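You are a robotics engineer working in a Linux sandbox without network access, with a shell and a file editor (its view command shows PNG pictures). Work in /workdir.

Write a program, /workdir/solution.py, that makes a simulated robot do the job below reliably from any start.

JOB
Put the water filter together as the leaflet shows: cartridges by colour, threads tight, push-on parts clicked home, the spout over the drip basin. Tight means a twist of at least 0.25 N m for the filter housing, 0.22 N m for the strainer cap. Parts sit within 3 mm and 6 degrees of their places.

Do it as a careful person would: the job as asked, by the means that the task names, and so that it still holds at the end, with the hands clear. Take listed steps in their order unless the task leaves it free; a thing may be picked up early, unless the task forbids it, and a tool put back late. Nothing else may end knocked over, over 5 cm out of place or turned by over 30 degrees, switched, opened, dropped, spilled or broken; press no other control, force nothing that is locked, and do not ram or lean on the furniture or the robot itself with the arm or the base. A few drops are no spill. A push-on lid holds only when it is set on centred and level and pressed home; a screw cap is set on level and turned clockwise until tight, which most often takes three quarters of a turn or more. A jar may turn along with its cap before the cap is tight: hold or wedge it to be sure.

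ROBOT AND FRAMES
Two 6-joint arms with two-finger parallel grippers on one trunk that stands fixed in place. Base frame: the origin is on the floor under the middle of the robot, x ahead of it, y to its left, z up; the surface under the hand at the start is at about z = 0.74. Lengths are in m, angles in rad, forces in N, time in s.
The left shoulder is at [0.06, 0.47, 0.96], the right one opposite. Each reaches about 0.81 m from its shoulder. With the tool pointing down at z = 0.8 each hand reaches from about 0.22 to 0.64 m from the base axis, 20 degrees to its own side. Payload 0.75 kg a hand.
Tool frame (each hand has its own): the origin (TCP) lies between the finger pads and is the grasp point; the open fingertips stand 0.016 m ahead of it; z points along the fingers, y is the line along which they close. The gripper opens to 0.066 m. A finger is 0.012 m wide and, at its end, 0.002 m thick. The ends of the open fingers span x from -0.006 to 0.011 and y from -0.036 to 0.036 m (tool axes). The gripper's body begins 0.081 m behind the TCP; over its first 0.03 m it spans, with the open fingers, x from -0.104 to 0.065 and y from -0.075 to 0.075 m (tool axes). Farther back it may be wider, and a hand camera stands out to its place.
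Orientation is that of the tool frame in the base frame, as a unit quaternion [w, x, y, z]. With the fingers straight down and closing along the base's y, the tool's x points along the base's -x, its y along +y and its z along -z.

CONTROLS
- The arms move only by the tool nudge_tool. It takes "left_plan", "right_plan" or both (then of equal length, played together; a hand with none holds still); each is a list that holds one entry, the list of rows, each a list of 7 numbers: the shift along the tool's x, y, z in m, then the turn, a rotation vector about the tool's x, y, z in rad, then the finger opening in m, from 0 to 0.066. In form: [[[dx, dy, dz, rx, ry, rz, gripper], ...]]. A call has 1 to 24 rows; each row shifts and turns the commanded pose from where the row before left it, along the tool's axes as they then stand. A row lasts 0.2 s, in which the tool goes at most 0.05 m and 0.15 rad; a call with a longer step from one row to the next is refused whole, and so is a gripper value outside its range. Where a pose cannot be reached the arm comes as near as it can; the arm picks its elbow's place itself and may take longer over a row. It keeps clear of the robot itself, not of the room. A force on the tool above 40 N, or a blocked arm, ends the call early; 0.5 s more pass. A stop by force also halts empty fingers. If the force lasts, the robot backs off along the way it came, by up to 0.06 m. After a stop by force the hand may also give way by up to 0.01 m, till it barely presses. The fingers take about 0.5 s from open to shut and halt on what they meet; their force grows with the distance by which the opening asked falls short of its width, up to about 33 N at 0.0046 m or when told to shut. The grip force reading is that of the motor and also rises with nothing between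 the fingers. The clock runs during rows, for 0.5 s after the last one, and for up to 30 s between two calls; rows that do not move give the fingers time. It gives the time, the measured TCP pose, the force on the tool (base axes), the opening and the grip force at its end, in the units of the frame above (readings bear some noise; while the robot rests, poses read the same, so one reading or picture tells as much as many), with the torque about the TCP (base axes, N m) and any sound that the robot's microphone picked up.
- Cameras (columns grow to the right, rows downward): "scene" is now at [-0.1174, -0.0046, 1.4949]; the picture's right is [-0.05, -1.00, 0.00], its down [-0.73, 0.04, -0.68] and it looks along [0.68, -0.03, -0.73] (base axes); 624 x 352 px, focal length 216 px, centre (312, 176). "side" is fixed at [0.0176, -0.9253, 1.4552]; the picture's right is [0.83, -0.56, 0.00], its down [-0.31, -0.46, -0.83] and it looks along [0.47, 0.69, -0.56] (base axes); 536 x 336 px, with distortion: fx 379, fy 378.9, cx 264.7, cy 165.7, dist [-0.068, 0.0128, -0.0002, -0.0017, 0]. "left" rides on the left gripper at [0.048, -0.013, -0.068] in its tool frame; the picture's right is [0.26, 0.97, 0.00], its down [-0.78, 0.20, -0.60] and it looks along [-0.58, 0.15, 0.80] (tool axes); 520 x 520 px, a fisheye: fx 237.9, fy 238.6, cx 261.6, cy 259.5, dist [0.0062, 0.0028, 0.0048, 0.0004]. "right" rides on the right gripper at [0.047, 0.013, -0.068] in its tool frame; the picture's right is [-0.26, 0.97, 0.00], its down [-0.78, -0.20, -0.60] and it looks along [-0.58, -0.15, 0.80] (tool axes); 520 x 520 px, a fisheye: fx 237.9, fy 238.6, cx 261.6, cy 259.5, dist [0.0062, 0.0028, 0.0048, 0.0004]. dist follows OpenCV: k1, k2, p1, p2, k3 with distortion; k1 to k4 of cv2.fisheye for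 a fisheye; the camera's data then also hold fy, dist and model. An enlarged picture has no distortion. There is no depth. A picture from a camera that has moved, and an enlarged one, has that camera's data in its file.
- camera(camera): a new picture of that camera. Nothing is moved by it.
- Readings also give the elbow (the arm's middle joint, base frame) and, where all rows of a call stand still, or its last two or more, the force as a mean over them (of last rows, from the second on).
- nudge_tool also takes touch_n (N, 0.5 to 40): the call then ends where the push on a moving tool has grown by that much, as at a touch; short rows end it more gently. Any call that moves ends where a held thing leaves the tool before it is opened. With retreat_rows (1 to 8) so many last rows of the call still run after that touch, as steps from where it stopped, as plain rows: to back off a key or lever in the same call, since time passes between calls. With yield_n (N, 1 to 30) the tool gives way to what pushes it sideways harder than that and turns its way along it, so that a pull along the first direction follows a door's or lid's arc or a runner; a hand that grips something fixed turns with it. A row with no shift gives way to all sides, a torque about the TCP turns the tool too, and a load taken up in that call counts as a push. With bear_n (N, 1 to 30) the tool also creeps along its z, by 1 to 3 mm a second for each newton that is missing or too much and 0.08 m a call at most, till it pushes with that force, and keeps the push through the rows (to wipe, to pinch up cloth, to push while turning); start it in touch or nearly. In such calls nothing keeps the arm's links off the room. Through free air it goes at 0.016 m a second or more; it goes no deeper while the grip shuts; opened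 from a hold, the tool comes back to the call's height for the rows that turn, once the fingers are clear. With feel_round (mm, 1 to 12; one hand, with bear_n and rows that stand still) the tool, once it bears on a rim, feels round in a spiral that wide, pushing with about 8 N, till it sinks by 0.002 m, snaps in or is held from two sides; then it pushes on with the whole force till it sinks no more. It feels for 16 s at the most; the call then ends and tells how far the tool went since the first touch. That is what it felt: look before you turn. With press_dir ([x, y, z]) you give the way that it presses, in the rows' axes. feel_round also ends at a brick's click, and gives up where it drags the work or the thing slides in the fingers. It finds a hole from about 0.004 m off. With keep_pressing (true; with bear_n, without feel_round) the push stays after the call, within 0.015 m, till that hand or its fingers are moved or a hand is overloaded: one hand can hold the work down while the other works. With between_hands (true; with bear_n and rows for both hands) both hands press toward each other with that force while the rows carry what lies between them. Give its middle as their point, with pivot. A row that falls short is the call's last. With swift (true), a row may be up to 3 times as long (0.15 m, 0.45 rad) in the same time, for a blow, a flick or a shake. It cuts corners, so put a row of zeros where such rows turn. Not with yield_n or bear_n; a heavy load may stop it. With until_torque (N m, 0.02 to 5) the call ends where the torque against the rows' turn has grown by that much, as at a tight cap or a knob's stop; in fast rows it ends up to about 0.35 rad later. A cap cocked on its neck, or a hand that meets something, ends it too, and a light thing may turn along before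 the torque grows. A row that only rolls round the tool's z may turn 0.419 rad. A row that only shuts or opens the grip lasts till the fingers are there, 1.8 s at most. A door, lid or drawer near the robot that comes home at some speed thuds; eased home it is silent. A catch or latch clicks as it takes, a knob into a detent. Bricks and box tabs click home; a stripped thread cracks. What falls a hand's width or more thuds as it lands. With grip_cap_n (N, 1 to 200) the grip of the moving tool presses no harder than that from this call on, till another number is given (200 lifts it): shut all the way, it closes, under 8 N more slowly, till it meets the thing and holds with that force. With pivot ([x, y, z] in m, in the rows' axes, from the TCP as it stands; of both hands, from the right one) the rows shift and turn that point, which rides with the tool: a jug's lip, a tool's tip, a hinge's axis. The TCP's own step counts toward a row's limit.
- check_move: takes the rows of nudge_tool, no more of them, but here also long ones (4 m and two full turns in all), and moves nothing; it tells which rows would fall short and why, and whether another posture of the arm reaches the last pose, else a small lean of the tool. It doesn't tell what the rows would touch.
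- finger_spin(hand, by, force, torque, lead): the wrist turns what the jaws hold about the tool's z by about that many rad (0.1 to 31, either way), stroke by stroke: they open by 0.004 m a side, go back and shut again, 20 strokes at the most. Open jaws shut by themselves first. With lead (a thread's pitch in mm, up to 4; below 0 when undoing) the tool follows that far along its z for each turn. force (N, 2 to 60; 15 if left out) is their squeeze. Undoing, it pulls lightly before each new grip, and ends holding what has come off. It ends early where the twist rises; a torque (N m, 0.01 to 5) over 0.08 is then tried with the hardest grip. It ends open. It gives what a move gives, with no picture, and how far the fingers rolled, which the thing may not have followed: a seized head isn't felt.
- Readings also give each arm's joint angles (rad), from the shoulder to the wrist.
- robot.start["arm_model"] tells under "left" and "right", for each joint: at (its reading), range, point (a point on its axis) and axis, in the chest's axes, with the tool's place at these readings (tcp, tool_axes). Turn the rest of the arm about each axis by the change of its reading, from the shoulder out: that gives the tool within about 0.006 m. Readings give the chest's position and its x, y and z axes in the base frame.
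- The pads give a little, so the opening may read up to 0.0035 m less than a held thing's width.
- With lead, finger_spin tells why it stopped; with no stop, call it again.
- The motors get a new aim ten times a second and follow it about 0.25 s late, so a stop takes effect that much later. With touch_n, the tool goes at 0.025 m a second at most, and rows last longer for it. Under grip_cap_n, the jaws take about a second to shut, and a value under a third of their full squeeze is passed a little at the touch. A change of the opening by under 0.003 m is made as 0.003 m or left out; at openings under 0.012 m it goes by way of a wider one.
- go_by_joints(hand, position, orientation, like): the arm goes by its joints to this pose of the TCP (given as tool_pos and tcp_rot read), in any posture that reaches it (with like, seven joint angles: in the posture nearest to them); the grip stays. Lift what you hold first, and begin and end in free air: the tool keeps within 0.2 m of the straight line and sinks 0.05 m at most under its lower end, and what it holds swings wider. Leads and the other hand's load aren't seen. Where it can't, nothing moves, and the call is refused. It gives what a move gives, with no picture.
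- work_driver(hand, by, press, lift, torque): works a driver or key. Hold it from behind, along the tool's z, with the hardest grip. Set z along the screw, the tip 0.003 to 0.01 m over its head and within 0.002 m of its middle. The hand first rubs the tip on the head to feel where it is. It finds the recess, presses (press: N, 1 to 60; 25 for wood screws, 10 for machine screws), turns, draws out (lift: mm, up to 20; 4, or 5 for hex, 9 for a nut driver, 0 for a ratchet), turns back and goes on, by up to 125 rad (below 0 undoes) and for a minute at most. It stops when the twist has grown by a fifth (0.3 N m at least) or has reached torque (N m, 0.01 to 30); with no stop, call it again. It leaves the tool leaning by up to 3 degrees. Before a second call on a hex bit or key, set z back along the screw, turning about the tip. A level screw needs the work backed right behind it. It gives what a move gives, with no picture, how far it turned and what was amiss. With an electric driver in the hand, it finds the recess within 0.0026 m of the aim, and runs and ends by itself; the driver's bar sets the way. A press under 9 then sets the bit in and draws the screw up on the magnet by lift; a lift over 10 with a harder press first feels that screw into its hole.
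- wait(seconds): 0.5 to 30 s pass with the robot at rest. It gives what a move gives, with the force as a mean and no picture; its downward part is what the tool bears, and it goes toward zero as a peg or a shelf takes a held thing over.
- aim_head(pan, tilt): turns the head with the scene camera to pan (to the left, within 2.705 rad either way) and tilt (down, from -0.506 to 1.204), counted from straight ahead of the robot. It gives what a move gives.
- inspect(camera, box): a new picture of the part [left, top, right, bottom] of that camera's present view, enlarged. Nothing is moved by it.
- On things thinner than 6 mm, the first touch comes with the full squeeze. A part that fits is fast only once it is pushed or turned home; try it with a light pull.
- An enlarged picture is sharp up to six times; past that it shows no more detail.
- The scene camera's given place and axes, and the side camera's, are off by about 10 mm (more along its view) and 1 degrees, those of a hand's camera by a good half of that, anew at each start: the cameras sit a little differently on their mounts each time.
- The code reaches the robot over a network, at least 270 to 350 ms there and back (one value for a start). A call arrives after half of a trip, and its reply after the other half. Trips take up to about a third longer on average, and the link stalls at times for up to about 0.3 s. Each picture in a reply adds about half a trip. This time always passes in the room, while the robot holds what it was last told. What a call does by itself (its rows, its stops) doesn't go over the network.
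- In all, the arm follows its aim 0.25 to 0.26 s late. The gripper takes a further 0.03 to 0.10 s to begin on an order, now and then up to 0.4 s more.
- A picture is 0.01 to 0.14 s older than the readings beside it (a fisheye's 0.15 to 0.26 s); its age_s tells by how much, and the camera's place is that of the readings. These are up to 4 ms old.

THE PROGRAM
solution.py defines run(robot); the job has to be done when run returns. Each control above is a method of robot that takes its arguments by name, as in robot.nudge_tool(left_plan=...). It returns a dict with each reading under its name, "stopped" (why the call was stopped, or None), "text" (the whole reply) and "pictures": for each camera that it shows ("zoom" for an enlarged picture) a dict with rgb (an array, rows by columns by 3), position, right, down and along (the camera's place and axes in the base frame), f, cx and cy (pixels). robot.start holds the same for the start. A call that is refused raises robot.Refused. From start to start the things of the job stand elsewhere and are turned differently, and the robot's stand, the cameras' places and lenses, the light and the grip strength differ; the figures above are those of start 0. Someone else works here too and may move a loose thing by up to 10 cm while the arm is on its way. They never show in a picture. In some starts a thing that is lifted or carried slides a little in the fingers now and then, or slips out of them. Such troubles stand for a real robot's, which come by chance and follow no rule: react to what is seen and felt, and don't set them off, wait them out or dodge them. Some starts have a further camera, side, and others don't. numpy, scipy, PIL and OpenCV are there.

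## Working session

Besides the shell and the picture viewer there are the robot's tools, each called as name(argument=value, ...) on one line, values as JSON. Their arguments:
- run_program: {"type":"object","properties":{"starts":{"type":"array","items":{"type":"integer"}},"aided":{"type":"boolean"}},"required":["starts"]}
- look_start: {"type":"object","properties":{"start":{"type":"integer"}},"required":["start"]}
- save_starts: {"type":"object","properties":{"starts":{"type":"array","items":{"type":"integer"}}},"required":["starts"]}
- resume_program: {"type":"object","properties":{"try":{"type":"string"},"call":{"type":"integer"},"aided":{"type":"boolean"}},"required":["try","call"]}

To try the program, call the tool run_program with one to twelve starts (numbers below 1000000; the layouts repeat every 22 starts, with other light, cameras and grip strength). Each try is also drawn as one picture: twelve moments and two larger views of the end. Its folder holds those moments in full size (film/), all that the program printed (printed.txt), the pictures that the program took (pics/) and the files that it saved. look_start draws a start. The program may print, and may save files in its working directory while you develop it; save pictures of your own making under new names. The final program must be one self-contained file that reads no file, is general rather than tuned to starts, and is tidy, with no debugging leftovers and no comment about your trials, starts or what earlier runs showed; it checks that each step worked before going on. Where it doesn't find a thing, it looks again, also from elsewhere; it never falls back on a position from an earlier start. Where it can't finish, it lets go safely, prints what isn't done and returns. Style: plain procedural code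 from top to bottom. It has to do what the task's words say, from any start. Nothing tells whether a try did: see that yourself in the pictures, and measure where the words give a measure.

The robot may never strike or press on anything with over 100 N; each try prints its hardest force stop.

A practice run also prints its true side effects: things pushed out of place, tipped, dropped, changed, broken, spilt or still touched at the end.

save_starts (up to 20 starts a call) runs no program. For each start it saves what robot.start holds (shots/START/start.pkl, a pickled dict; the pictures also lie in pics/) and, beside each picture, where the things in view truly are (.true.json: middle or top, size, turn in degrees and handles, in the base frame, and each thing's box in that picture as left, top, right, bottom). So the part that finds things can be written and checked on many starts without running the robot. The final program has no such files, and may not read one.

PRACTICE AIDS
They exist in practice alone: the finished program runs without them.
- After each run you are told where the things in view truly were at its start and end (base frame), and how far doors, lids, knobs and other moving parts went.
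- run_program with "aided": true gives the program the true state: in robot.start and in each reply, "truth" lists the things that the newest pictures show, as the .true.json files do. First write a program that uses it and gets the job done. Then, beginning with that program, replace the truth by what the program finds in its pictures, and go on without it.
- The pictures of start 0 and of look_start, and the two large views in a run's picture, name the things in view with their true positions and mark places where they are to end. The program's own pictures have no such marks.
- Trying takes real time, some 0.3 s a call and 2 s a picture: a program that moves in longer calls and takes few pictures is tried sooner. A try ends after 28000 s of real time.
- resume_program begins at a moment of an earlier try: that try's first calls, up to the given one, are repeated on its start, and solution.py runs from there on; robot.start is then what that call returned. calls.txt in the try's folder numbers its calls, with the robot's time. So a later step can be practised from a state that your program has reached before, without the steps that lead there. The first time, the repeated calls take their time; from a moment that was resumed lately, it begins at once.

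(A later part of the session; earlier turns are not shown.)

```bash
cd /workdir; cat src/c_things.py src/i_handling.py
```

```text
# ---------------------------------------------------------------- the things of the job

COLOURS = dict(unknown=(np.nan,) * 3, chrome=(np.nan,) * 3, table=(76, 52, 34), wood=(128, 92, 50), white=(168, 164, 159),
               grey=(74, 74, 76), black=(27, 26, 24), orange=(162, 78, 23), blue=(31, 67, 127), red=(125, 27, 22),
               gauze=(45, 32, 24), clear=(76, 86, 90), carbon=(39, 38, 38), slotted=(82, 82, 84), finger=(26, 25, 25),
               steel=(112, 112, 116), sunk=(60, 60, 62))
MIRRORS = ("chrome", "gauze")

TABLE_TOP = 0.74
PLATE_TOP = 0.774
TABLE = [box(0.4, 0.85, 0.70, TABLE_TOP - 0.002, "table", (0.6, 0))]
TRUNK = [box(0.1, 0.7, 0.5, 0.89, "unknown", (0.08, 0))]

# The base's own frame lies on its plate under the middle neck, x away from the robot and y to the left.
NECKS = [(0, 0.085), (0, 0), (0, -0.085)]
INLET, WELL, STEM, OUTLET, FRAME = (-0.086, 0.105), (-0.086, 0.025), (-0.086, -0.085), (0.0179, -0.18), (-0.0695, -0.18)
BASE = [box(0.0781, 0.1766, TABLE_TOP - PLATE_TOP, 0, "white", (-0.0353, -0.0463)),
        cyl(0.0046, 0, 0.0156, "grey", INLET), cyl(0.0124, 0, 0.0216, "grey", WELL, 0.0088),
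        cyl(0.004, 0, 0.013, "chrome", STEM), cyl(0.004, 0.013, 0.014, "steel", STEM, top=0.003),
        cyl(0.0068, 0, 0.0188, "chrome", OUTLET), cyl(0.0068, 0.0188, 0.02, "steel", OUTLET, top=0.0056),
        box(0.0331, 0.0331, 0, 0.004, "grey", FRAME, 0.03)]
for neck, colour in zip(NECKS, ("orange", "black", "blue")):
    BASE += [cyl(0.0358, 0, 0.0002, colour, neck, 0.0305), cyl(0.0232, 0, 0.014, "grey", neck), cyl(0.0059, 0.014, 0.0338, colour, neck)]
BASE = [dict(solid, shaded=True) for solid in BASE]

PORT = pose([0, 0, 0.009], rot_y(np.pi / 2))
SHAPES = dict(
    ring=[cyl(0.029, -0.002, 0.002, "black", hole=0.0243)],
    housing=[cyl(0.029, -0.065, -0.051, "white", hole=0.0241), cyl(0.0278, -0.051, 0.04, "clear", hole=0.0241),
             *capped(0.0285, 0.04, 0.045, 0.002, "white"), *capped(0.0188, 0.045, 0.065, 0.0013, "white")],
    gauze=[*capped(0.008, 0.006, 0.0165, 0.0008, "red"), cyl(0.0079, -0.0165, 0.006, "gauze")],
    cap=capped(0.0176, -0.0142, 0.0142, 0.0018, "grey"),
    knob=capped(0.0161, -0.0112, 0.0114, 0.003, "blue"),
    elbow=[cyl(0.011, -0.018, 0, "white", hole=0.005), *capped(0.0095, 0, 0.018, 0.002, "white"),
           cyl(0.008, 0, 0.0176, "white", frame=PORT), cyl(0.0064, 0.0176, 0.0206, "blue", frame=PORT)],
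    basin=[box(0.029, 0.029, -0.01, 0.01, "grey", hole=0.0261), box(0.028, 0.028, -0.01, 0.001, "grey", hole=0.022),
           box(0.028, 0.028, -0.01, -0.007, "sunk")],
    grid=[box(0.025, 0.025, -0.0105, -0.0075, "slotted"), *capped(0.006, -0.0075, 0.0105, 0.0015, "chrome")]
    + [box(0.001, 0.009, -0.0075, -0.0074, "black", (x, 0), frame=pose(R=rot_z(k * np.pi / 2)))
       for k in range(4) for x in (0.012, 0.017, 0.022)])
BEND = np.linspace(0, np.pi / 2, 4)
NECK_LINE = np.array([(0, 0, z) for z in (0.0316, 0.054, 0.076, 0.098)]
                     + [(0.035 - 0.035 * np.cos(a), 0, 0.121 + 0.035 * np.sin(a)) for a in BEND]
                     + [(0.0635 + 0.022 * np.sin(a), 0, 0.134 + 0.022 * np.cos(a)) for a in BEND] + [(0.0855, 0, 0.1137)])
SHAPES["spout"] = [cyl(0.0126, 0, 0.0291, "chrome", hole=0.006), cyl(0.0126, 0.0291, 0.0316, "steel", top=0.0101)]
for start, end in zip(NECK_LINE, NECK_LINE[1:]):
    SHAPES["spout"].append(cyl(0.0049, 0, np.linalg.norm(end - start), "chrome", frame=pose(start, rot_y(heading((end - start)[[2, 0]])))))
for name, ends, middle in (("sediment", "orange", "white"), ("carbon", "black", "carbon"), ("membrane", "blue", "white")):
    SHAPES[name] = [cyl(0.018, -0.044, -0.022, ends), cyl(0.0176, -0.022, 0.0286, middle), *capped(0.018, 0.0286, 0.044, 0.0018, ends)]

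# The leaflet, the stands that the rings and the spout come on, and where those parts rest on their stands.
FIXTURES = ("leaflet", "board", "block")
SHAPES["leaflet"] = [box(0.003, 0.213, 0, 0.305, "white", frame=pose(R=rot_y(0.55)))]
SHAPES["board"] = [box(0.0416, 0.117, 0, 0.005, "wood")] + [box(0.035, 0.006, 0.005, 0.017, "wood", (0, y)) for y in (-0.078, 0, 0.078)]
SHAPES["block"] = [box(0.069, 0.036, 0, 0.0146, "wood")]
RIB_ENDS = [box(0.004, 0.007, 0.005, 0.03, "wood", (x, y)) for x in (-0.032, 0.032) for y in (-0.078, 0, 0.078)]
STAND = dict(ring="board", spout="block")
ON_STAND = dict(ring=[pose([0, y, 0.019]) for y in (0.078, 0, -0.078)],
                spout=[pose(R=rot_z(yaw)) @ pose([-0.0333, 0, 0.0152], rot_y(0.046)) for yaw in (0, np.pi)])

# The leaflet's order: each part with its place on the base, the height and the turn with which it comes to rest there,
# and how far it sinks from where it first meets its seat.
ORDER = ([("ring", neck, 0.002, 0, 0.015) for neck in NECKS]
         + [(kind, neck, 0.059, 0, 0.0195) for kind, neck in zip(("sediment", "carbon", "membrane"), NECKS)]
         + [("housing", NECKS[k], 0.078, 0, 0.002) for k in (1, 0, 2)]
         + [("gauze", WELL, 0.0165, 0, 0.0217), ("cap", WELL, 0.029, 0, 0.007), ("knob", STEM, 0.012, 0, 0.013),
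            ("elbow", INLET, 0.019, 90, 0.015), ("basin", FRAME, 0.01, 0, 0.004), ("grid", FRAME, 0.0215, 0, 0.009),
            ("spout", OUTLET, 0.001, 180, 0.019)])
CLICKED = ("knob", "elbow", "spout")

# The threads: their pitch, how far the part sinks till it is tight, and the twist to turn it to, well over the least that counts.
THREADS = dict(housing=(0.0033, 0.009, 0.36), cap=(0.002, 0.006, 0.32))

# Rings and housings pass over a peg or a cartridge on their way down, so they are brought in higher than the rest.
HEADROOM = dict(ring=0.045, housing=0.102)

# ---------------------------------------------------------------- the hand

FINGER_X, FINGER_END, WIDE_OPEN = 0.0033, 0.016, 0.066
DOWNWARD = np.diag([-1.0, 1.0, -1.0])
MOVING, MOUNTING, TURNING = range(3)


def fingertips(gap):
    return [box(0.0096, 0.0002, 0, 0.028, "finger", flare=(0.318, 0),
                frame=pose([FINGER_X, side * gap / 2, FINGER_END], rot_x(np.pi + side * 0.08))) for side in (1, -1)]


def fingers(gap):
    """What the fingers hide from the hand's camera."""
    return fingertips(gap) + [box(0.022, 0.0105, 0.018, 0.09, "unknown", flare=(0.32, 0.24),
                                  frame=pose([FINGER_X, side * gap / 2, FINGER_END], rot_x(np.pi + side * 0.27)))
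                              for side in (1, -1)]


def hand_balls(gap):
    """Balls (x, y, z, radius) that stand for the hand in the tool's frame: the fingers first, then the rest."""
    finger = [(0.0145, 0.004, 0.0015), (0.009, 0.005, 0.0025), (0.002, 0.006, 0.0037), (-0.007, 0.007, 0.0052),
              (-0.018, 0.009, 0.007), (-0.031, 0.011, 0.01), (-0.046, 0.012, 0.014), (-0.064, 0.012, 0.015)]
    balls = [(FINGER_X + a * x, b * (gap / 2 + r), z, r) for z, x, r in finger for a in (-1, 1) for b in (-1, 1)]
    balls += [(x, y, -0.09, 0.016) for x in (-0.01, 0.01) for y in (-0.062, -0.03, 0, 0.03, 0.062)]
    balls += [(0.053, y, -0.081, 0.013) for y in (-0.013, 0.013)] + [(-0.08, y, -0.117, 0.026) for y in (-0.01, 0.01)]
    balls += [(-0.045, 0, -0.11, 0.025), (0, 0, -0.125, 0.04), (0, 0, -0.165, 0.036), (0, 0, -0.2, 0.04)]
    return np.array(balls)


def grip_lines(kind):
    """Where a part can be gripped: middle, closing direction, width, how far along the fingers, and what that grip is good for."""
    x, y, z = np.eye(3)
    if kind == "ring":
        return [(0 * z, y, 0.058, 0.0135, MOUNTING)]
    if kind == "housing":
        return ([(0.0565 * z, y, 0.038, 0.008, MOUNTING), (0.0595 * z, y, 0.038, 0.011, TURNING)]
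                + [(h * z, y, 0.055, 0.003, MOVING) for h in (0.022, 0, -0.035)])
    if kind == "gauze":
        return [(0.011 * z, y, 0.016, 0.0115, MOUNTING)]
    if kind == "cap":
        return [(0.004 * z, y, 0.035, 0.007, MOUNTING), (0.004 * z, y, 0.035, 0.007, TURNING)]
    if kind == "knob":
        return [(0.003 * z, y, 0.032, 0.009, MOUNTING)]
    if kind == "basin":
        return [(0.003 * z, y, 0.058, 0.011, MOUNTING)]
    if kind == "grid":
        return [(0.004 * z, rot_z(a * DEG) @ y, 0.012, 0.011, MOUNTING) for a in range(0, 90, 15)]
    if kind == "elbow":
        return ([(0.008 * z, y, 0.019, 0.011, MOUNTING), (0.009 * z + 0.0055 * x, x, 0.030, 0.011, MOVING),
                 (0 * z, z, 0.035, 0.011, MOVING), (0.009 * z + 0.0055 * x, x, 0.030, 0.009, TURNING)]
                + [(0.009 * z, rot_z(a * DEG) @ y, 0.019, 0.009, TURNING) for a in (-20, 0, 20)])
    if kind == "spout":
        return ([(h * z, rot_z(a * DEG) @ y, w, 0.005, MOUNTING) for h, w in ((0.019, 0.025), (0.048, 0.01)) for a in range(0, 180, 10)]
                + [(0.05 * x + 0.155 * z, rot_x(a * DEG) @ y, 0.01, 0.004, TURNING) for a in range(-30, 31, 15)])
    return [(0.031 * z, y, 0.036, 0.003, MOUNTING), (0.01 * z, y, 0.035, 0.003, MOUNTING), (-0.025 * z, y, 0.036, 0.006, MOVING),
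            (0.036 * z, y, 0.036, 0.011, MOVING)]


def spins(kind):
    """The turns about its own axis that leave a part looking the same."""
    return np.arange(0, 360, dict(basin=90, grid=90, elbow=360, spout=360, board=180, block=180).get(kind, 10)) * DEG


@functools.cache
def surface_points(kind):
    """Points spread over a part's surface."""
    points = outline(SHAPES[kind], np.array([1.0, 0.3, 0.2]))[0]
    return points[np.unique(np.rint(points / 0.011), axis=0, return_index=True)[1]]


def on_table(kind, R):
    """The pose of a part that rests on the table, turned by R, over the origin."""
    return pose((TABLE_TOP - apply(pose(R=R), outline(SHAPES[kind], UP)[0])[:, 2].min()) * UP, R)


@functools.cache
def ways_to_rest(kind, lying):
    """The poses in which a thing can stand or lie on the table."""
    if kind == "leaflet":
        return [on_table(kind, rot_z(yaw * DEG)) for yaw in range(-30, 31, 5) if not lying]
    if not lying:
        tilts = [] if kind == "spout" else [np.eye(3)]
    elif kind in ("elbow", "spout"):
        tilts = [rot_x(side * (96 if kind == "elbow" else 93) * DEG) for side in (1, -1)]
    else:
        tilts = [] if kind in ("ring", "basin", "grid", *FIXTURES) else [rot_y(90 * DEG)]
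    yaws = np.arange(0, 360 if lying else 360 // len(spins(kind)), dict(spout=7.5, board=6, block=10).get(kind, 15)) * DEG
    return [on_table(kind, rot_z(yaw) @ R) for R in tilts for yaw in yaws]
# ---------------------------------------------------------------- seeing what the hand works on


def hidden_by(hand, view, *left_out):
    """All that a hand's picture shows besides some parts: the table, the other things and the fingers."""
    return TABLE + surroundings(*left_out) + moved(view["tool"], fingers(ARMS[hand]["gap"]))


def fit_part(views, kind, T, others, spread, reach):
    motion, share, count, _ = fit(views, moved(T, SHAPES[kind]), others, T[:3, 3], np.diag(spread), reach)
    return motion @ T, share * min(count / 30, 1)


def look_at(robot, hand, kind, T):
    """An enlarged picture of a part at T, or of its lower end if it is tall."""
    points = apply(T, surface_points(kind))
    return look_closely(robot, hand, points[points[:, 2] < points[:, 2].min() + 0.09])


def locate_stand(hand, view, stand):
    """Finds exactly where a stand is, and with it what rests on it."""
    load, stand["last"] = [part for part in ROOM["parts"] if part["T"] is not None and rests_on(stand, part)], stand["T"]
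    score, T = find_part(view, stand, hidden_by(hand, view, stand, *load), 0.13)
    if score > CONVINCING:
        for thing in (stand, *load):
            thing["T"] = T @ inv(stand["last"]) @ thing["T"]


def locate(robot, hand, part):
    """Finds exactly where a part rests, from where the hand is. False if it is not about where it was expected."""
    kind, expected, stand = part["kind"], part["T"], stand_of(part["kind"])
    view = classify(balanced(look(robot, hand)))
    if rests_on(stand, part):
        locate_stand(hand, view, stand)
    part["last"] = part["T"]
    others = hidden_by(hand, view, part)
    score, T = find_part(view, part, others, 0.13)
    if score < CONVINCING:
        part.update(T=None, level=False, missed=part["missed"] + [expected])
        return False
    tilt = 0.03 if kind == "spout" or not part["level"] else 0.01
    part["T"] = fit_part([view, look_at(robot, hand, kind, T)], kind, T, others, [0.002, 0.002, 0.001, tilt, tilt, 0.05], 12)[0]
    part["missed"] = []
    closest = min(np.linalg.norm(turn_vector(part["T"][:3, :3] @ rot_z(spin) @ expected[:3, :3].T)) for spin in spins(kind))
    return np.linalg.norm((part["T"] - expected)[:3, 3]) < 0.025 and closest < 15 * DEG


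def fit_held(views, kind, T, others):
    """Where a held part is: about at T, unless the pictures show that it has slid or tipped. None if they don't show it."""
    at, solids = views[0]["tool"], SHAPES[kind]
    pinch = apply(at, [FINGER_X, 0, 0.008])
    pads = apply(at, [(FINGER_X + x, 0, z) for x in (-0.005, 0, 0.005) for z in (-0.008, -0.002, 0.004, 0.01, 0.015)])

    def laid(guess, spread, reach):
        freedom = np.diag(spread) @ np.kron(np.eye(2), at[:3, :3].T)
        motion, share, count, _ = fit(views, moved(guess, solids), others, pinch, freedom, reach)
        share *= distance_to(moved(motion @ guess, solids), pads).min() < 0.001
        return (share - 0.2) * count ** 0.75, share * min(count / 60, 1), motion @ guess

    firm, guesses = laid(T, [0.001, 0.0005, 0.001, 0.003, 0.01, 0.008], 10), [T]
    if firm[1] < 0.6:
        ways = [turned_about(pinch, turn(angle * DEG * at[:3, 1])) @ T for angle in range(-54, 55, 6)]
        places = grid_of(np.arange(-0.012, 0.013, 0.002), np.arange(-0.006, 0.031, 0.002)) @ at[:3, [0, 2, 1]].T
        places = places[distance_to(moved(T, solids), pads - places[:, None]).min(1) < 0.002]
        guesses += [T for _, T in search(unexplained(classify(balanced(views[0])), others), solids, ways, places, np.inf)[:5]]
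        guesses += [T @ pose(along * UP) for along in np.arange(-0.024, 0.013, 0.006) if kind == "spout"]
    slid = max([laid(guess, [0.004, 0.0007, 0.004, 0.03, 0.12, 0.05], 32) for guess in guesses], key=lambda option: option[0])
    _, share, T = slid if slid[0] > firm[0] and slid[1] > 1.1 * firm[1] + 0.02 else firm
    return T if share > 0.3 else None


def see_grip(hand, views):
    """Notes how the held part lies in the fingers. A ring that is squashed out of shape is taken to lie as it was gripped."""
    arm, at = ARMS[hand], views[0]["tool"]
    if arm["holds"]["kind"] != "ring" or arm["gap"] > 0.05:
        T = fit_held(views, arm["holds"]["kind"], at @ arm["grip"], hidden_by(hand, views[0]))
        arm["grip"] = arm["grip"] if T is None else inv(at) @ T


def see_base(hand, views):
    """The base's pose as this hand sees it from where it is, or as noted if it is hidden. Notes where the base has slid to."""
    arm, at = ARMS[hand], views[0]["tool"]
    around = TABLE + moved(at, fingers(arm["gap"]))
    around += [solid for part in ROOM["parts"] if part["T"] is not None and not part["on"]
               for solid in moved(held_pose(hand) if part is arm["holds"] else part["T"], SHAPES[part["kind"]])]
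    load = [solid for part in ROOM["parts"] if part["on"] for solid in moved(inv(ROOM["base"]), shape_of(part))]
    best = (0.4, ROOM["base"])
    for within in (0, 0.03, 0.13):
        start = seek_base(classify(balanced(views[0])), around, within) if within else ROOM["base"]
        if start is not None:
            freedom = np.diag([0.003, 0.003, 0.002, 0.006, 0.006, 0.012])
            motion, share, count, _ = fit(views, moved(start, BASE), around + moved(start, load), at[:3, 3], freedom, 16)
            best = max(best, (share * min(count / 40, 1), motion @ start), key=lambda option: option[0])
        if best[0] > 0.55:
            break
    shift_base(best[1])
    return best[1]


def as_if_exact(views, base):
    """The views with their cameras moved so that the base, which they show at this pose, lies where it is noted."""
    return [dict(view, T=ROOM["base"] @ inv(base) @ view["T"], tool=ROOM["base"] @ inv(base) @ view["tool"]) for view in views]


# ---------------------------------------------------------------- taking parts and setting them down

SQUEEZE, TOUCH = dict(ring=8, gauze=12), 4


def held_pose(hand):
    return tool(hand) @ ARMS[hand]["grip"]


def above_table(at):
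    """The tool's pose, raised if its fingertips would touch the table."""
    corners = apply(at, [(FINGER_X + x, y, FINGER_END) for x in (-0.006, 0.006) for y in (-0.03, 0.03)])
    return shifted(at, max(TABLE_TOP + 0.0003 - corners[:, 2].min(), 0) * UP)


def approach(robot, hand, at, width):
    """Brings the open fingers from their backed-off pose round a part."""
    ARMS[hand]["opening"] = opening_for(width)
    slide(robot, hand, at @ pose([0, 0, -0.035]))
    slide(robot, hand, at, stride=0.008)
    trim(robot, hand, at, np.array([0, 0, 0.01]))


def back_off(robot, hand):
    slide(robot, hand, tool(hand) @ pose([0, 0, -BACK_OFF]))


def still_held(robot, hand):
    """Whether the part is still between the fingers, as their opening shows. If it is gone they open, and it counts as lost."""
    arm = ARMS[hand]
    if arm["holds"] is not None and (arm["slipped"] or arm["gap"] < 0.36 * arm["width"]):
        arm["holds"].update(T=None, last=held_pose(hand), level=False, on=False)
        arm["holds"] = None
        set_opening(robot, hand, WIDE_OPEN, grip_cap_n=200)
    return arm["holds"] is not None


def take(robot, hand, part, at, width):
    """Grips a part with the tool at a pose, corrected by a look from near by, and lifts it."""
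    arm = ARMS[hand]
    grip, expected = inv(at) @ part["T"], part["T"]
    arm["opening"] = WIDE_OPEN
    travel(robot, hand, angles_for(hand, at @ pose([0, 0, -BACK_OFF])))
    if not locate(robot, hand, part):
        return False
    if len(spins(part["kind"])) > 4:
        part["T"] = pose(part["T"][:3, 3], turn_onto(expected[:3, 2], part["T"][:3, 2]) @ expected[:3, :3])
    else:
        part["T"] = min(part["T"] @ pose(R=rot_z(spins(part["kind"]))), key=lambda T: np.linalg.norm(difference(T, expected)[3:]))
    at = above_table(part["T"] @ inv(grip))
    if np.isinf(strain(angles_for(hand, at), True)):
        return False
    approach(robot, hand, at, width)
    if part["kind"] == "ring" and not rests_on(stand_of("ring"), part):
        push(robot, hand, np.array([FINGER_X, 0, FINGER_END]), TOUCH)
    set_opening(robot, hand, 0, grip_cap_n=SQUEEZE.get(part["kind"], 200))
    missed = difference(inv(tool(hand)) @ at, np.eye(4)) * [1, 0, 1, 0, 1, 0]
    arm.update(holds=part, grip=twist(missed, np.zeros(3)) @ inv(at) @ part["T"], width=width, taken_at=tool(hand), slipped=False)
    if not still_held(robot, hand):
        back_off(robot, hand)
        return False
    slide(robot, hand, shifted(tool(hand), lift_for(part) * UP), stride=0.008)
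    return still_held(robot, hand)


def let_go(robot, hand):
    """Opens the fingers and backs off the way they came."""
    arm = ARMS[hand]
    ease(robot, hand)
    arm["holds"]["T"] = held_pose(hand)
    set_opening(robot, hand, opening_for(arm["width"]), grip_cap_n=200)
    arm["holds"] = None
    back_off(robot, hand)


def best_pose(hand, places, rise):
    """Of some places, each with a cost, the pose for the held part that suits the arm best; None if none will do."""
    arm = ARMS[hand]
    poses = [(T @ pose(R=rot_z(spin)), extra) for T, extra in places for spin in spins(arm["holds"]["kind"])]
    for lenient in (False, True) if poses else ():
        tools = np.array([T for T, _ in poses]) @ inv(arm["grip"])
        cost = tool_costs(hand, tools, arm["width"], surroundings(), rise, lenient) + [extra for _, extra in poses]
        if np.isfinite(cost.min()):
            return poses[cost.argmin()][0]
    return None


def carry(robot, hand, places, rise):
    """Carries the held part to over the best of some places. Returns its pose there, None if that can't be done."""
    T = best_pose(hand, places, rise)
    if T is not None:
        travel(robot, hand, angles_for(hand, shifted(T, rise * UP) @ inv(ARMS[hand]["grip"])))
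    return T if still_held(robot, hand) else None


def height_over(hand, T):
    return (held_pose(hand) - T)[2, 3]


def touch_down(robot, hand, T):
    """Lowers the held part step by step till it rests on something, which should be when it is at T."""
    slide(robot, hand, shifted(tool(hand), -0.008 * UP), stride=0.004)
    asked = height_over(hand, T)
    while asked > -0.004 and height_over(hand, T) - asked < 0.006 and still_held(robot, hand):
        step = min(asked + 0.0045, 0.007)
        glide(robot, hand, -step * UP)
        asked -= step


def put_down(robot, hand, place=None):
    """Sets the held part down: at this place or, if it has slid so that this won't do, at any free one or where it was taken."""
    arm = ARMS[hand]
    part, T = arm["holds"], None
    for _ in range(3):
        T = None if place is None else carry(robot, hand, [(place, 0)], LIFT)
        for lying in (False, True):
            if T is None and still_held(robot, hand):
                T = carry(robot, hand, [(free, 0) for free in resting_places(part["kind"], lying, surroundings())], LIFT)
        before, place = arm["grip"], T
        if T is None:
            break
        see_grip(hand, [look(robot, hand)])
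        if (abs(difference(arm["grip"], before)) < np.repeat([0.006, 3 * DEG], 3)).all():
            break
    if T is None and still_held(robot, hand):
        T = arm["taken_at"] @ arm["grip"]
        travel(robot, hand, angles_for(hand, shifted(arm["taken_at"], LIFT * UP)))
    if still_held(robot, hand):
        touch_down(robot, hand, T)
    if still_held(robot, hand):
        let_go(robot, hand)
        part.update(T=shifted(T, (part["T"] - T)[:3, 3] * [1, 1, 0]), level=True)
```

```bash
cd /workdir; cat src/j_mounting.py
```

```text
# ---------------------------------------------------------------- putting a held part on its seat

# The joints stick and have play, so a part comes to its seat from one side only, in two long steps, and with the elbow at rest.
RUN_UP, ELBOW_SLACK = np.array([0.001, 0.003]), (-0.009, 0.002)
HOVER = 0.014
TRIAL_OFFSETS = 0.0008 * np.array([(0, 0), (1, 0), (-1, 0), (0, 0), (0, 1), (0, -1), (2, 0), (-2, 0), (1, 1), (-1, -1), (1, -1), (-1, 1),
                                   (0, 0), (3, 0), (-3, 0), (0, 2), (0, -2), (2, 1), (-2, -1), (2, -1), (-2, 1)])
PRESS_FORCES = (20, 28, 33, 33)


def level_axes(hand, T):
    """The level directions at T in towards a hand's shoulder and across."""
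    inward = unit((shoulder(hand) - T[:3, 3]) * [1, 1, 0])
    return np.array([inward, np.cross(UP, inward)])


def foot_of(kind):
    return surface_points(kind)[:, 2].min() * UP


def still_to_go(hand, T):
    """How far the foot of the held part is from its place at T: inwards, across and down."""
    foot = foot_of(ARMS[hand]["holds"]["kind"])
    return np.vstack([level_axes(hand, T), -UP]) @ (apply(T, foot) - apply(held_pose(hand), foot))


def sinking(hand):
    """How the held part's foot, and how the commanded pose, shift with the aims of the three big joints while the elbow sticks."""
    arm = ARMS[hand]
    T, points, _ = chain(hand, arm["angles"])
    foot = apply(T, apply(arm["grip"], foot_of(arm["holds"]["kind"])))
    at_wrist, at_foot = [jacobian(hand, arm["angles"], point)[:3, :3] for point in (points[3], foot)]
    return at_wrist - at_foot * [0, 0, 1], at_wrist


def line_up(robot, hand, seat, seen, height, run_up):
    """Holds the part this high over its seat, with or without the run-up to it, going by pictures that show both.

    Returns the seat as the hand sees it, or None if the part is gone or has slid so that it can't be put on.
    """
    arm = ARMS[hand]
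    part, axes = arm["holds"], level_axes(hand, seen)
    rise = 0.005 if part["kind"] == "ring" else 0.014
    for attempt in range(4):
        shifts = sinking(hand)[1][:, 1:]
        by_shoulder, by_elbow = np.clip(axes[0] @ shifts / -shifts[2], -1, 1)
        short_by = run_up * (RUN_UP + [by_shoulder * (height - part["sink"]), 0])
        ready = shifted(seen, height * UP - short_by @ axes) @ inv(arm["grip"])
        above = shifted(ready, rise * UP - run_up * np.array([rise * (by_shoulder + by_elbow) / 2, RUN_UP[1]]) @ axes)
        if height_over(hand, seen) < height - 0.004:
            slide(robot, hand, shifted(tool(hand), (above - tool(hand))[2, 3] * UP), stride=0.005)
        held_back = not (still_held(robot, hand) and slide(robot, hand, above, ready, stride=0.004))
        if not still_held(robot, hand) or held_back and attempt == 3:
            return None
        views = [look(robot, hand), look_at(robot, hand, part["kind"], held_pose(hand))]
        see_grip(hand, views)
        seen = see_base(hand, views) @ seat
        if np.isinf(tool_costs(hand, seen[None] @ inv(arm["grip"]), arm["width"], surroundings(), height, True)[0]):
            return None
        to_go, askew = still_to_go(hand, seen) - [*short_by, height], difference(seen, held_pose(hand))[3:] / DEG
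        square = np.hypot(*askew[:2]) < 1.5 and (abs(askew[2]) < 0.7 or len(spins(part["kind"])) != 4)
        if square and (abs(to_go) < ([0.0016, 0.003, 0.005] if run_up else [0.003, 0.003, 0.006])).all():
            break
    return seen


def lower(robot, hand, T):
    """Lowers the held part past the rim of its seat at T and, unless it is stopped there, right down. Returns how high it stays."""
    rim, axes, slack = ARMS[hand]["holds"]["sink"], np.vstack([level_axes(hand, T), -UP]), 0
    for last in (False, True):
        moves, commands = sinking(hand)
        moves, to_go = axes @ moves, still_to_go(hand, T) - [0, 0, rim]
        step = np.linalg.solve(moves, to_go)
        step[0] *= not last or step[0] * ARMS[hand]["way"][0] > 0.001
        step[2] = np.clip(step[2] * (1 + 0.5 * last) + slack, *ELBOW_SLACK) - slack
        step[1] += ((to_go[2] + 0.006 if last else to_go[2] / 2) - moves[2] @ step) / moves[2, 1]
        slack += step[2]
        glide(robot, hand, commands @ step)
        if not still_held(robot, hand):
            return np.inf
    if 0.001 < still_to_go(hand, T)[2] < rim - 0.0025:
        glide(robot, hand, -(still_to_go(hand, T)[2] + 0.004) * UP)
    if not still_held(robot, hand):
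        return np.inf
    to_go = still_to_go(hand, T)
    return to_go[2] if np.hypot(*to_go[:2]) < 0.006 else rim


def put_on(robot, hand, seen):
    """Brings the held part down on its seat; where it meets the rim it is raised and tried again. False if it has to be regripped."""
    arm = ARMS[hand]
    part, seat = arm["holds"], inv(ROOM["base"]) @ seen
    hover = part["sink"] + HOVER * (0.6 if part["kind"] == "ring" else 1)
    if part["kind"] in HEADROOM:
        seen = line_up(robot, hand, seat, seen, headroom(part), False)
        if seen is None or not slide(robot, hand, shifted(seen, (hover + 0.008) * UP) @ inv(arm["grip"]), stride=0.006):
            return False
    axes = level_axes(hand, seen) @ ROOM["base"][:3, :3]
    for offset in TRIAL_OFFSETS:
        seen = line_up(robot, hand, shifted(seat, offset @ axes), seen, hover, True)
        if seen is None:
            return False
        height = lower(robot, hand, seen)
        if 0.003 < height < part["sink"] - 0.006 and part["kind"] != "ring":
            push(robot, hand, apply(arm["grip"], np.zeros(3)), 12)
            height = min(height_over(hand, seen), 0.002)
        if not still_held(robot, hand):
            return False
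        if height < (0.009 if part["kind"] == "ring" else 0.003):
            let_go(robot, hand)
            return True
    return False


def clicked(part):
    return part["kind"] in CLICKED and HEARD["clicks"] > part["clicks"]


def seated(robot, hand, part):
    """Looks whether a part that was let go rests on its seat, however it is turned about its axis, and notes where it is."""
    kind, released = part["kind"], inv(ROOM["base"]) @ part["T"]
    part.update(T=ROOM["base"] @ pose(part["seat"][:3, 3], levelled(released)[:3, :3]), on=True)
    views = [look(robot, hand), look_at(robot, hand, kind, part["T"])]
    views = as_if_exact(views, see_base(hand, views))
    others, released = hidden_by(hand, views[0], part), ROOM["base"] @ released
    lean = 0.03 if part["sink"] > 0.01 and kind != "ring" else 0.003
    home, share = fit_part(views, kind, part["T"], others, [0.0007, 0.0007, 0.001, lean, lean, 0.1], 12)
    loose, other = max([fit_part(views, kind, T, others, [0.004, 0.004, 0.004, 0.12, 0.12, 0.1], 32) for T in (part["T"], released)],
                       key=lambda result: result[1])
    off = apply(loose, foot_of(kind)) - apply(part["T"], foot_of(kind))
    astray = (np.hypot(*off[:2]) > 0.003 or off[2] > np.clip(0.4 * part["sink"], 0.0018, 0.003)
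              or np.arccos(loose[2, 2]) > 3 * DEG + 2 * lean)
    shown = share > 0.33 and colour_match(classify(balanced(views[0])), moved(home, SHAPES[kind]), others)[1] > 0.08
    if clicked(part) or shown and not (astray and other > 1.15 * share + 0.02):
        part.update(T=home, level=True)
        return True
    part.update(T=loose if other > 0.4 else None, last=loose, level=False, on=False)
    return False


# ---------------------------------------------------------------- turning and pressing parts home

STROKE_STEP, SWIVEL_SQUEEZE = 8 * DEG, 12


def widest_swing(part, angle):
    """The hand, the grip's width and the tool's poses in the base's frame for the longest swing, of up to angle, about a part's axis."""
    tools, widths, uses = grips(part["kind"])
    solids, best = surroundings(part), (0, None)
    round_part = len(spins(part["kind"])) > 4
    steps = int(abs(angle) / STROKE_STEP - 0.01) + 1
    turns = np.arange(steps + 1 + 45 * round_part) * angle / steps
    for hand, width in itertools.product(SIDE, np.unique(widths[uses == TURNING])):
        swings = levelled(part["T"]) @ pose(R=rot_z(turns)) @ tools[(uses == TURNING) & (widths == width)][:, None]
        cost = tool_costs(hand, swings.reshape(-1, 4, 4), WIDE_OPEN if round_part else width, solids, 0.01).reshape(swings.shape[:2])
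        fine = (np.maximum(cost[:, 1:], cost[:, :-1]) < 8) & (abs(np.diff(angles_for(hand, swings), axis=1)).max(2) < 0.45)
        for first in range(len(turns) - steps):
            lengths = np.cumprod(fine[:, first:first + steps], 1).sum(1)
            for k in np.flatnonzero(lengths):
                worth = lengths[k] / (1 + 0.1 * cost[k, first:first + lengths[k] + 1].mean())
                if worth > best[0]:
                    best = (worth, (hand, width, inv(ROOM["base"]) @ swings[k, first:first + lengths[k] + 1]))
    return best[1]


def reach_for(robot, hand, at):
    """Goes to where a tool pose, given in the base's frame, is backed off. Returns the base as the hand sees it there."""
    ARMS[hand]["opening"] = WIDE_OPEN
    travel(robot, hand, angles_for(hand, ROOM["base"] @ at @ pose([0, 0, -BACK_OFF])))
    return see_base(hand, [look(robot, hand)])


def stroke(robot, hand, axis, height, steps, twist_wanted):
    """Turns the gripped part clockwise about an upright axis, till the twist stops it. Returns how far, and whether it did.

    The tool is aimed a little below the height at which it came, so that the part stays on its thread. The base is loose
    and gives way to every stroke, so each one also draws it a little back to where it first stood.
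    """
    start = shifted(tool(hand), (min(height - tool(hand)[2, 3], 0) - 0.003) * UP)
    drift = np.clip(0.4 * (ROOM["home"] - ROOM["base"])[:3, 3], -0.003, 0.003)
    poses = [shifted(turned_about(axis, rot_z(-k * STROKE_STEP)) @ start, drift * k / steps) for k in range(1, steps + 1)]
    path = angles_for(hand, np.array(poses))
    reply = follow(robot, hand, path[np.cumprod(~np.isnan(path).any(1)) > 0], rest=0, free=False, until_torque=twist_wanted)
    return -difference(tool(hand), start)[5], "torque" in str(reply["stopped"]) or ARMS[hand]["wrench"][5] > twist_wanted + 0.14


def screw_tight(robot, part):
    """Turns a seated part clockwise, stroke by stroke, till it is right down and two strokes in a row end against the twist.

    A part that is right down and still turns freely has missed its thread; it then counts as not put on.
    """
    pitch, depth, twist_wanted = THREADS[part["kind"]]
    plan = widest_swing(part, -144 * DEG)
    if plan is None:
        return False
    hand, width, swing = plan
    arm, steps, sunk, turned, ever_stopped = ARMS[hand], len(swing) - 1, 0.0, 0.0, False
    for share in (1, 0.85, 0.85, 0.85):
        base, stops = reach_for(robot, hand, swing[0]), 0
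        approach(robot, hand, shifted(base @ swing[0], -min(sunk, 0.7 * depth) * UP), WIDE_OPEN)
        for _ in range(int((1.3 * depth - sunk) / pitch * 2 * np.pi / STROKE_STEP / steps) + 2):
            height = tool(hand)[2, 3]
            set_opening(robot, hand, 0, grip_cap_n=200)
            if abs(arm["gap"] - width) > 0.008:
                break
            angle, stopped = stroke(robot, hand, (base @ part["seat"])[:3, 3], height, steps, share * twist_wanted)
            turned, stops, ever_stopped = turned + angle, stops + 1 if stopped else 0, ever_stopped or stopped
            sunk = min(sunk + angle / (2 * np.pi) * pitch, depth)
            part["T"], arm["opening"] = shifted(seat_of(part), -sunk * UP), WIDE_OPEN
            ease(robot, hand)
            if stops == 2:
                break
            base = see_base(hand, [look(robot, hand)])
            reached = int(np.clip(angle / STROKE_STEP, 0, steps))
            follow(robot, hand, angles_for(hand, shifted(base @ swing[reached::-1], -min(sunk, 0.7 * depth) * UP)))
        set_opening(robot, hand, WIDE_OPEN)
        back_off(robot, hand)
        sunk = screwed_down(robot, hand, part)
        if sunk > 0.6 * depth and stops == 2:
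            return True
        if sunk > 0.6 * depth and not ever_stopped and turned / (2 * np.pi) * pitch > 1.9 * depth:
            part["on"] = False
            break
    return False


def screwed_down(robot, hand, part):
    """How far a threaded part is seen to have sunk from where it was put on."""
    views = [look(robot, hand), look_at(robot, hand, part["kind"], part["T"])]
    views = as_if_exact(views, see_base(hand, views))
    others, spread = hidden_by(hand, views[0], part), [0.0005, 0.0005, 0.002, 0.003, 0.003, 0.01]
    part["T"] = max([fit_part(views, part["kind"], shifted(seat_of(part), -share * THREADS[part["kind"]][1] * UP), others, spread, 16)
                     for share in (0, 0.5, 1)], key=lambda result: result[1])[0]
    return (seat_of(part) - part["T"])[2, 3]


def turn_left(part):
    """How far a seated part still has to turn about its axis."""
    return wrap(heading(seat_of(part)[:3, 0]) - heading(part["T"][:3, 0]))


def swivel(robot, part):
    """Turns a seated spout or elbow till it points the way that the leaflet shows."""
    for attempt in range(7):
        plan = widest_swing(part, turn_left(part)) if abs(turn_left(part)) > (3 + 0.3 * attempt) * DEG else None
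        if plan is None:
            break
        hand, width, swing = plan
        grip = inv(ROOM["base"] @ swing[0]) @ levelled(part["T"])
        swing = reach_for(robot, hand, swing[0]) @ swing
        approach(robot, hand, swing[0], width)
        set_opening(robot, hand, 0, grip_cap_n=SWIVEL_SQUEEZE)
        ARMS[hand].update(holds=part, grip=grip, width=width, slipped=False)
        if still_held(robot, hand):
            follow(robot, hand, angles_for(hand, swing[1:]), rest=2, free=False)
        if not still_held(robot, hand):
            back_off(robot, hand)
            return False
        let_go(robot, hand)
        if not seated(robot, hand, part):
            return False
    return abs(turn_left(part)) < 5 * DEG


def pressing_pose(part):
    """The hand, the tool's pose in the base's frame and its point with which a part is best pressed: on its top or the spout's collar."""
    top = 0.032 if part["kind"] == "spout" else surface_points(part["kind"])[:, 2].max()
    tools, points = touching(apply(part["T"], top * UP))
    width = 0.01 if part["kind"] == "spout" else -0.012
    solids = surroundings(part) + shape_of(part)[6:] * (part["kind"] == "spout")
    cost = np.array([tool_costs(hand, tools, width, solids, 0.01) + 4 * angles_for(hand, tools)[:, 3] ** 2 for hand in SIDE])
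    side, k = np.unravel_index(np.nanargmin(cost), cost.shape)
    return (list(SIDE)[side], inv(ROOM["base"]) @ tools[k], points[k]) if np.isfinite(cost[side, k]) else None


def press_home(robot, part):
    """Presses a seated part, harder each time, till it is heard to click."""
    plan = pressing_pose(part)
    if plan is None or clicked(part):
        return clicked(part)
    hand, at, point = plan
    at = reach_for(robot, hand, at) @ at
    if part["kind"] == "spout":
        approach(robot, hand, shifted(at, 0.003 * UP), 0.01)
        set_opening(robot, hand, 0, grip_cap_n=200)
    else:
        ARMS[hand]["opening"] = 0
        slide(robot, hand, shifted(at, 0.012 * UP))
        trim(robot, hand, shifted(at, 0.005 * UP), point, (0.0015, 0.002, 3 * DEG))
        glide(robot, hand, (at - tool(hand))[2, 3] * UP - 0.003 * UP)
    for force in PRESS_FORCES:
        push(robot, hand, point, force)
        if clicked(part):
            break
    if part["kind"] == "spout":
        set_opening(robot, hand, opening_for(0.01))
    else:
        slide(robot, hand, shifted(tool(hand), 0.012 * UP), stride=0.006)
    back_off(robot, hand)
    return clicked(part)


# ---------------------------------------------------------------- one part, from the table to its place

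PATIENCE = 9000


def look_over(robot, part):
    """Brings the nearer hand to where its camera has a good view of a part's seat, as near as there is room. Returns that hand."""
    top = apply(seat_of(part), surface_points(part["kind"])[:, 2].max() * UP)
    hand = min(SIDE, key=lambda side: np.linalg.norm(shoulder(side) - top))
    ARMS[hand]["opening"] = WIDE_OPEN
    postures = np.array([within_reach(hand, pose(top, leaning(heading(top - shoulder(hand)), lean * DEG)) @ pose([0, 0, -back]))
                         for back in (0.08, 0.12, 0.16) for lean in (20, 45)])
    travel(robot, hand, postures[np.minimum(way_clearance(hand, postures, surroundings()), 0.015).argmax()])
    return hand


def bring(robot, part):
    """Takes a part, regrips it on the table where that is needed, and puts it on its seat. True once it is seen to be there."""
    for _ in range(20):
        if HEARD["clock"] > PATIENCE or part["T"] is None and not find_again(robot, part):
            return False
        off = (part["T"] - seat_of(part))[:3, 3]
        if np.linalg.norm(off) < 0.012 and off[2] > -0.0035 and upright(part["T"]):
            if seated(robot, look_over(robot, part), part):
                return True
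            if part["T"] is None:
                continue
        plan = plan_grip(part)
        if plan is None:
            if free_up(robot, part):
                continue
            return False
        hand, at, width, place, _ = plan
        if not take(robot, hand, part, at, width):
            continue
        if place is None:
            seat = carry(robot, hand, seatings(part), headroom(part))
            if seat is not None and put_on(robot, hand, seat) and seated(robot, hand, part):
                return True
            if seat is not None and still_held(robot, hand):
                slide(robot, hand, shifted(tool(hand), max(headroom(part) - height_over(hand, seat), 0) * UP), stride=0.008)
        if still_held(robot, hand):
            put_down(robot, hand, place)
    return False


def mount_part(robot, part):
    """Does one step of the leaflet and checks it. Where a part doesn't screw down, swivel or click, the step is done again."""
    kind = part["kind"]
    for _ in range(5):
        if not bring(robot, part):
            return False
        if kind in THREADS:
            tight = screw_tight(robot, part)
            if tight or part["on"]:
                return tight
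        elif (len(spins(kind)) > 1 or swivel(robot, part)) and (kind not in CLICKED or press_home(robot, part)):
            return True
    return False
```

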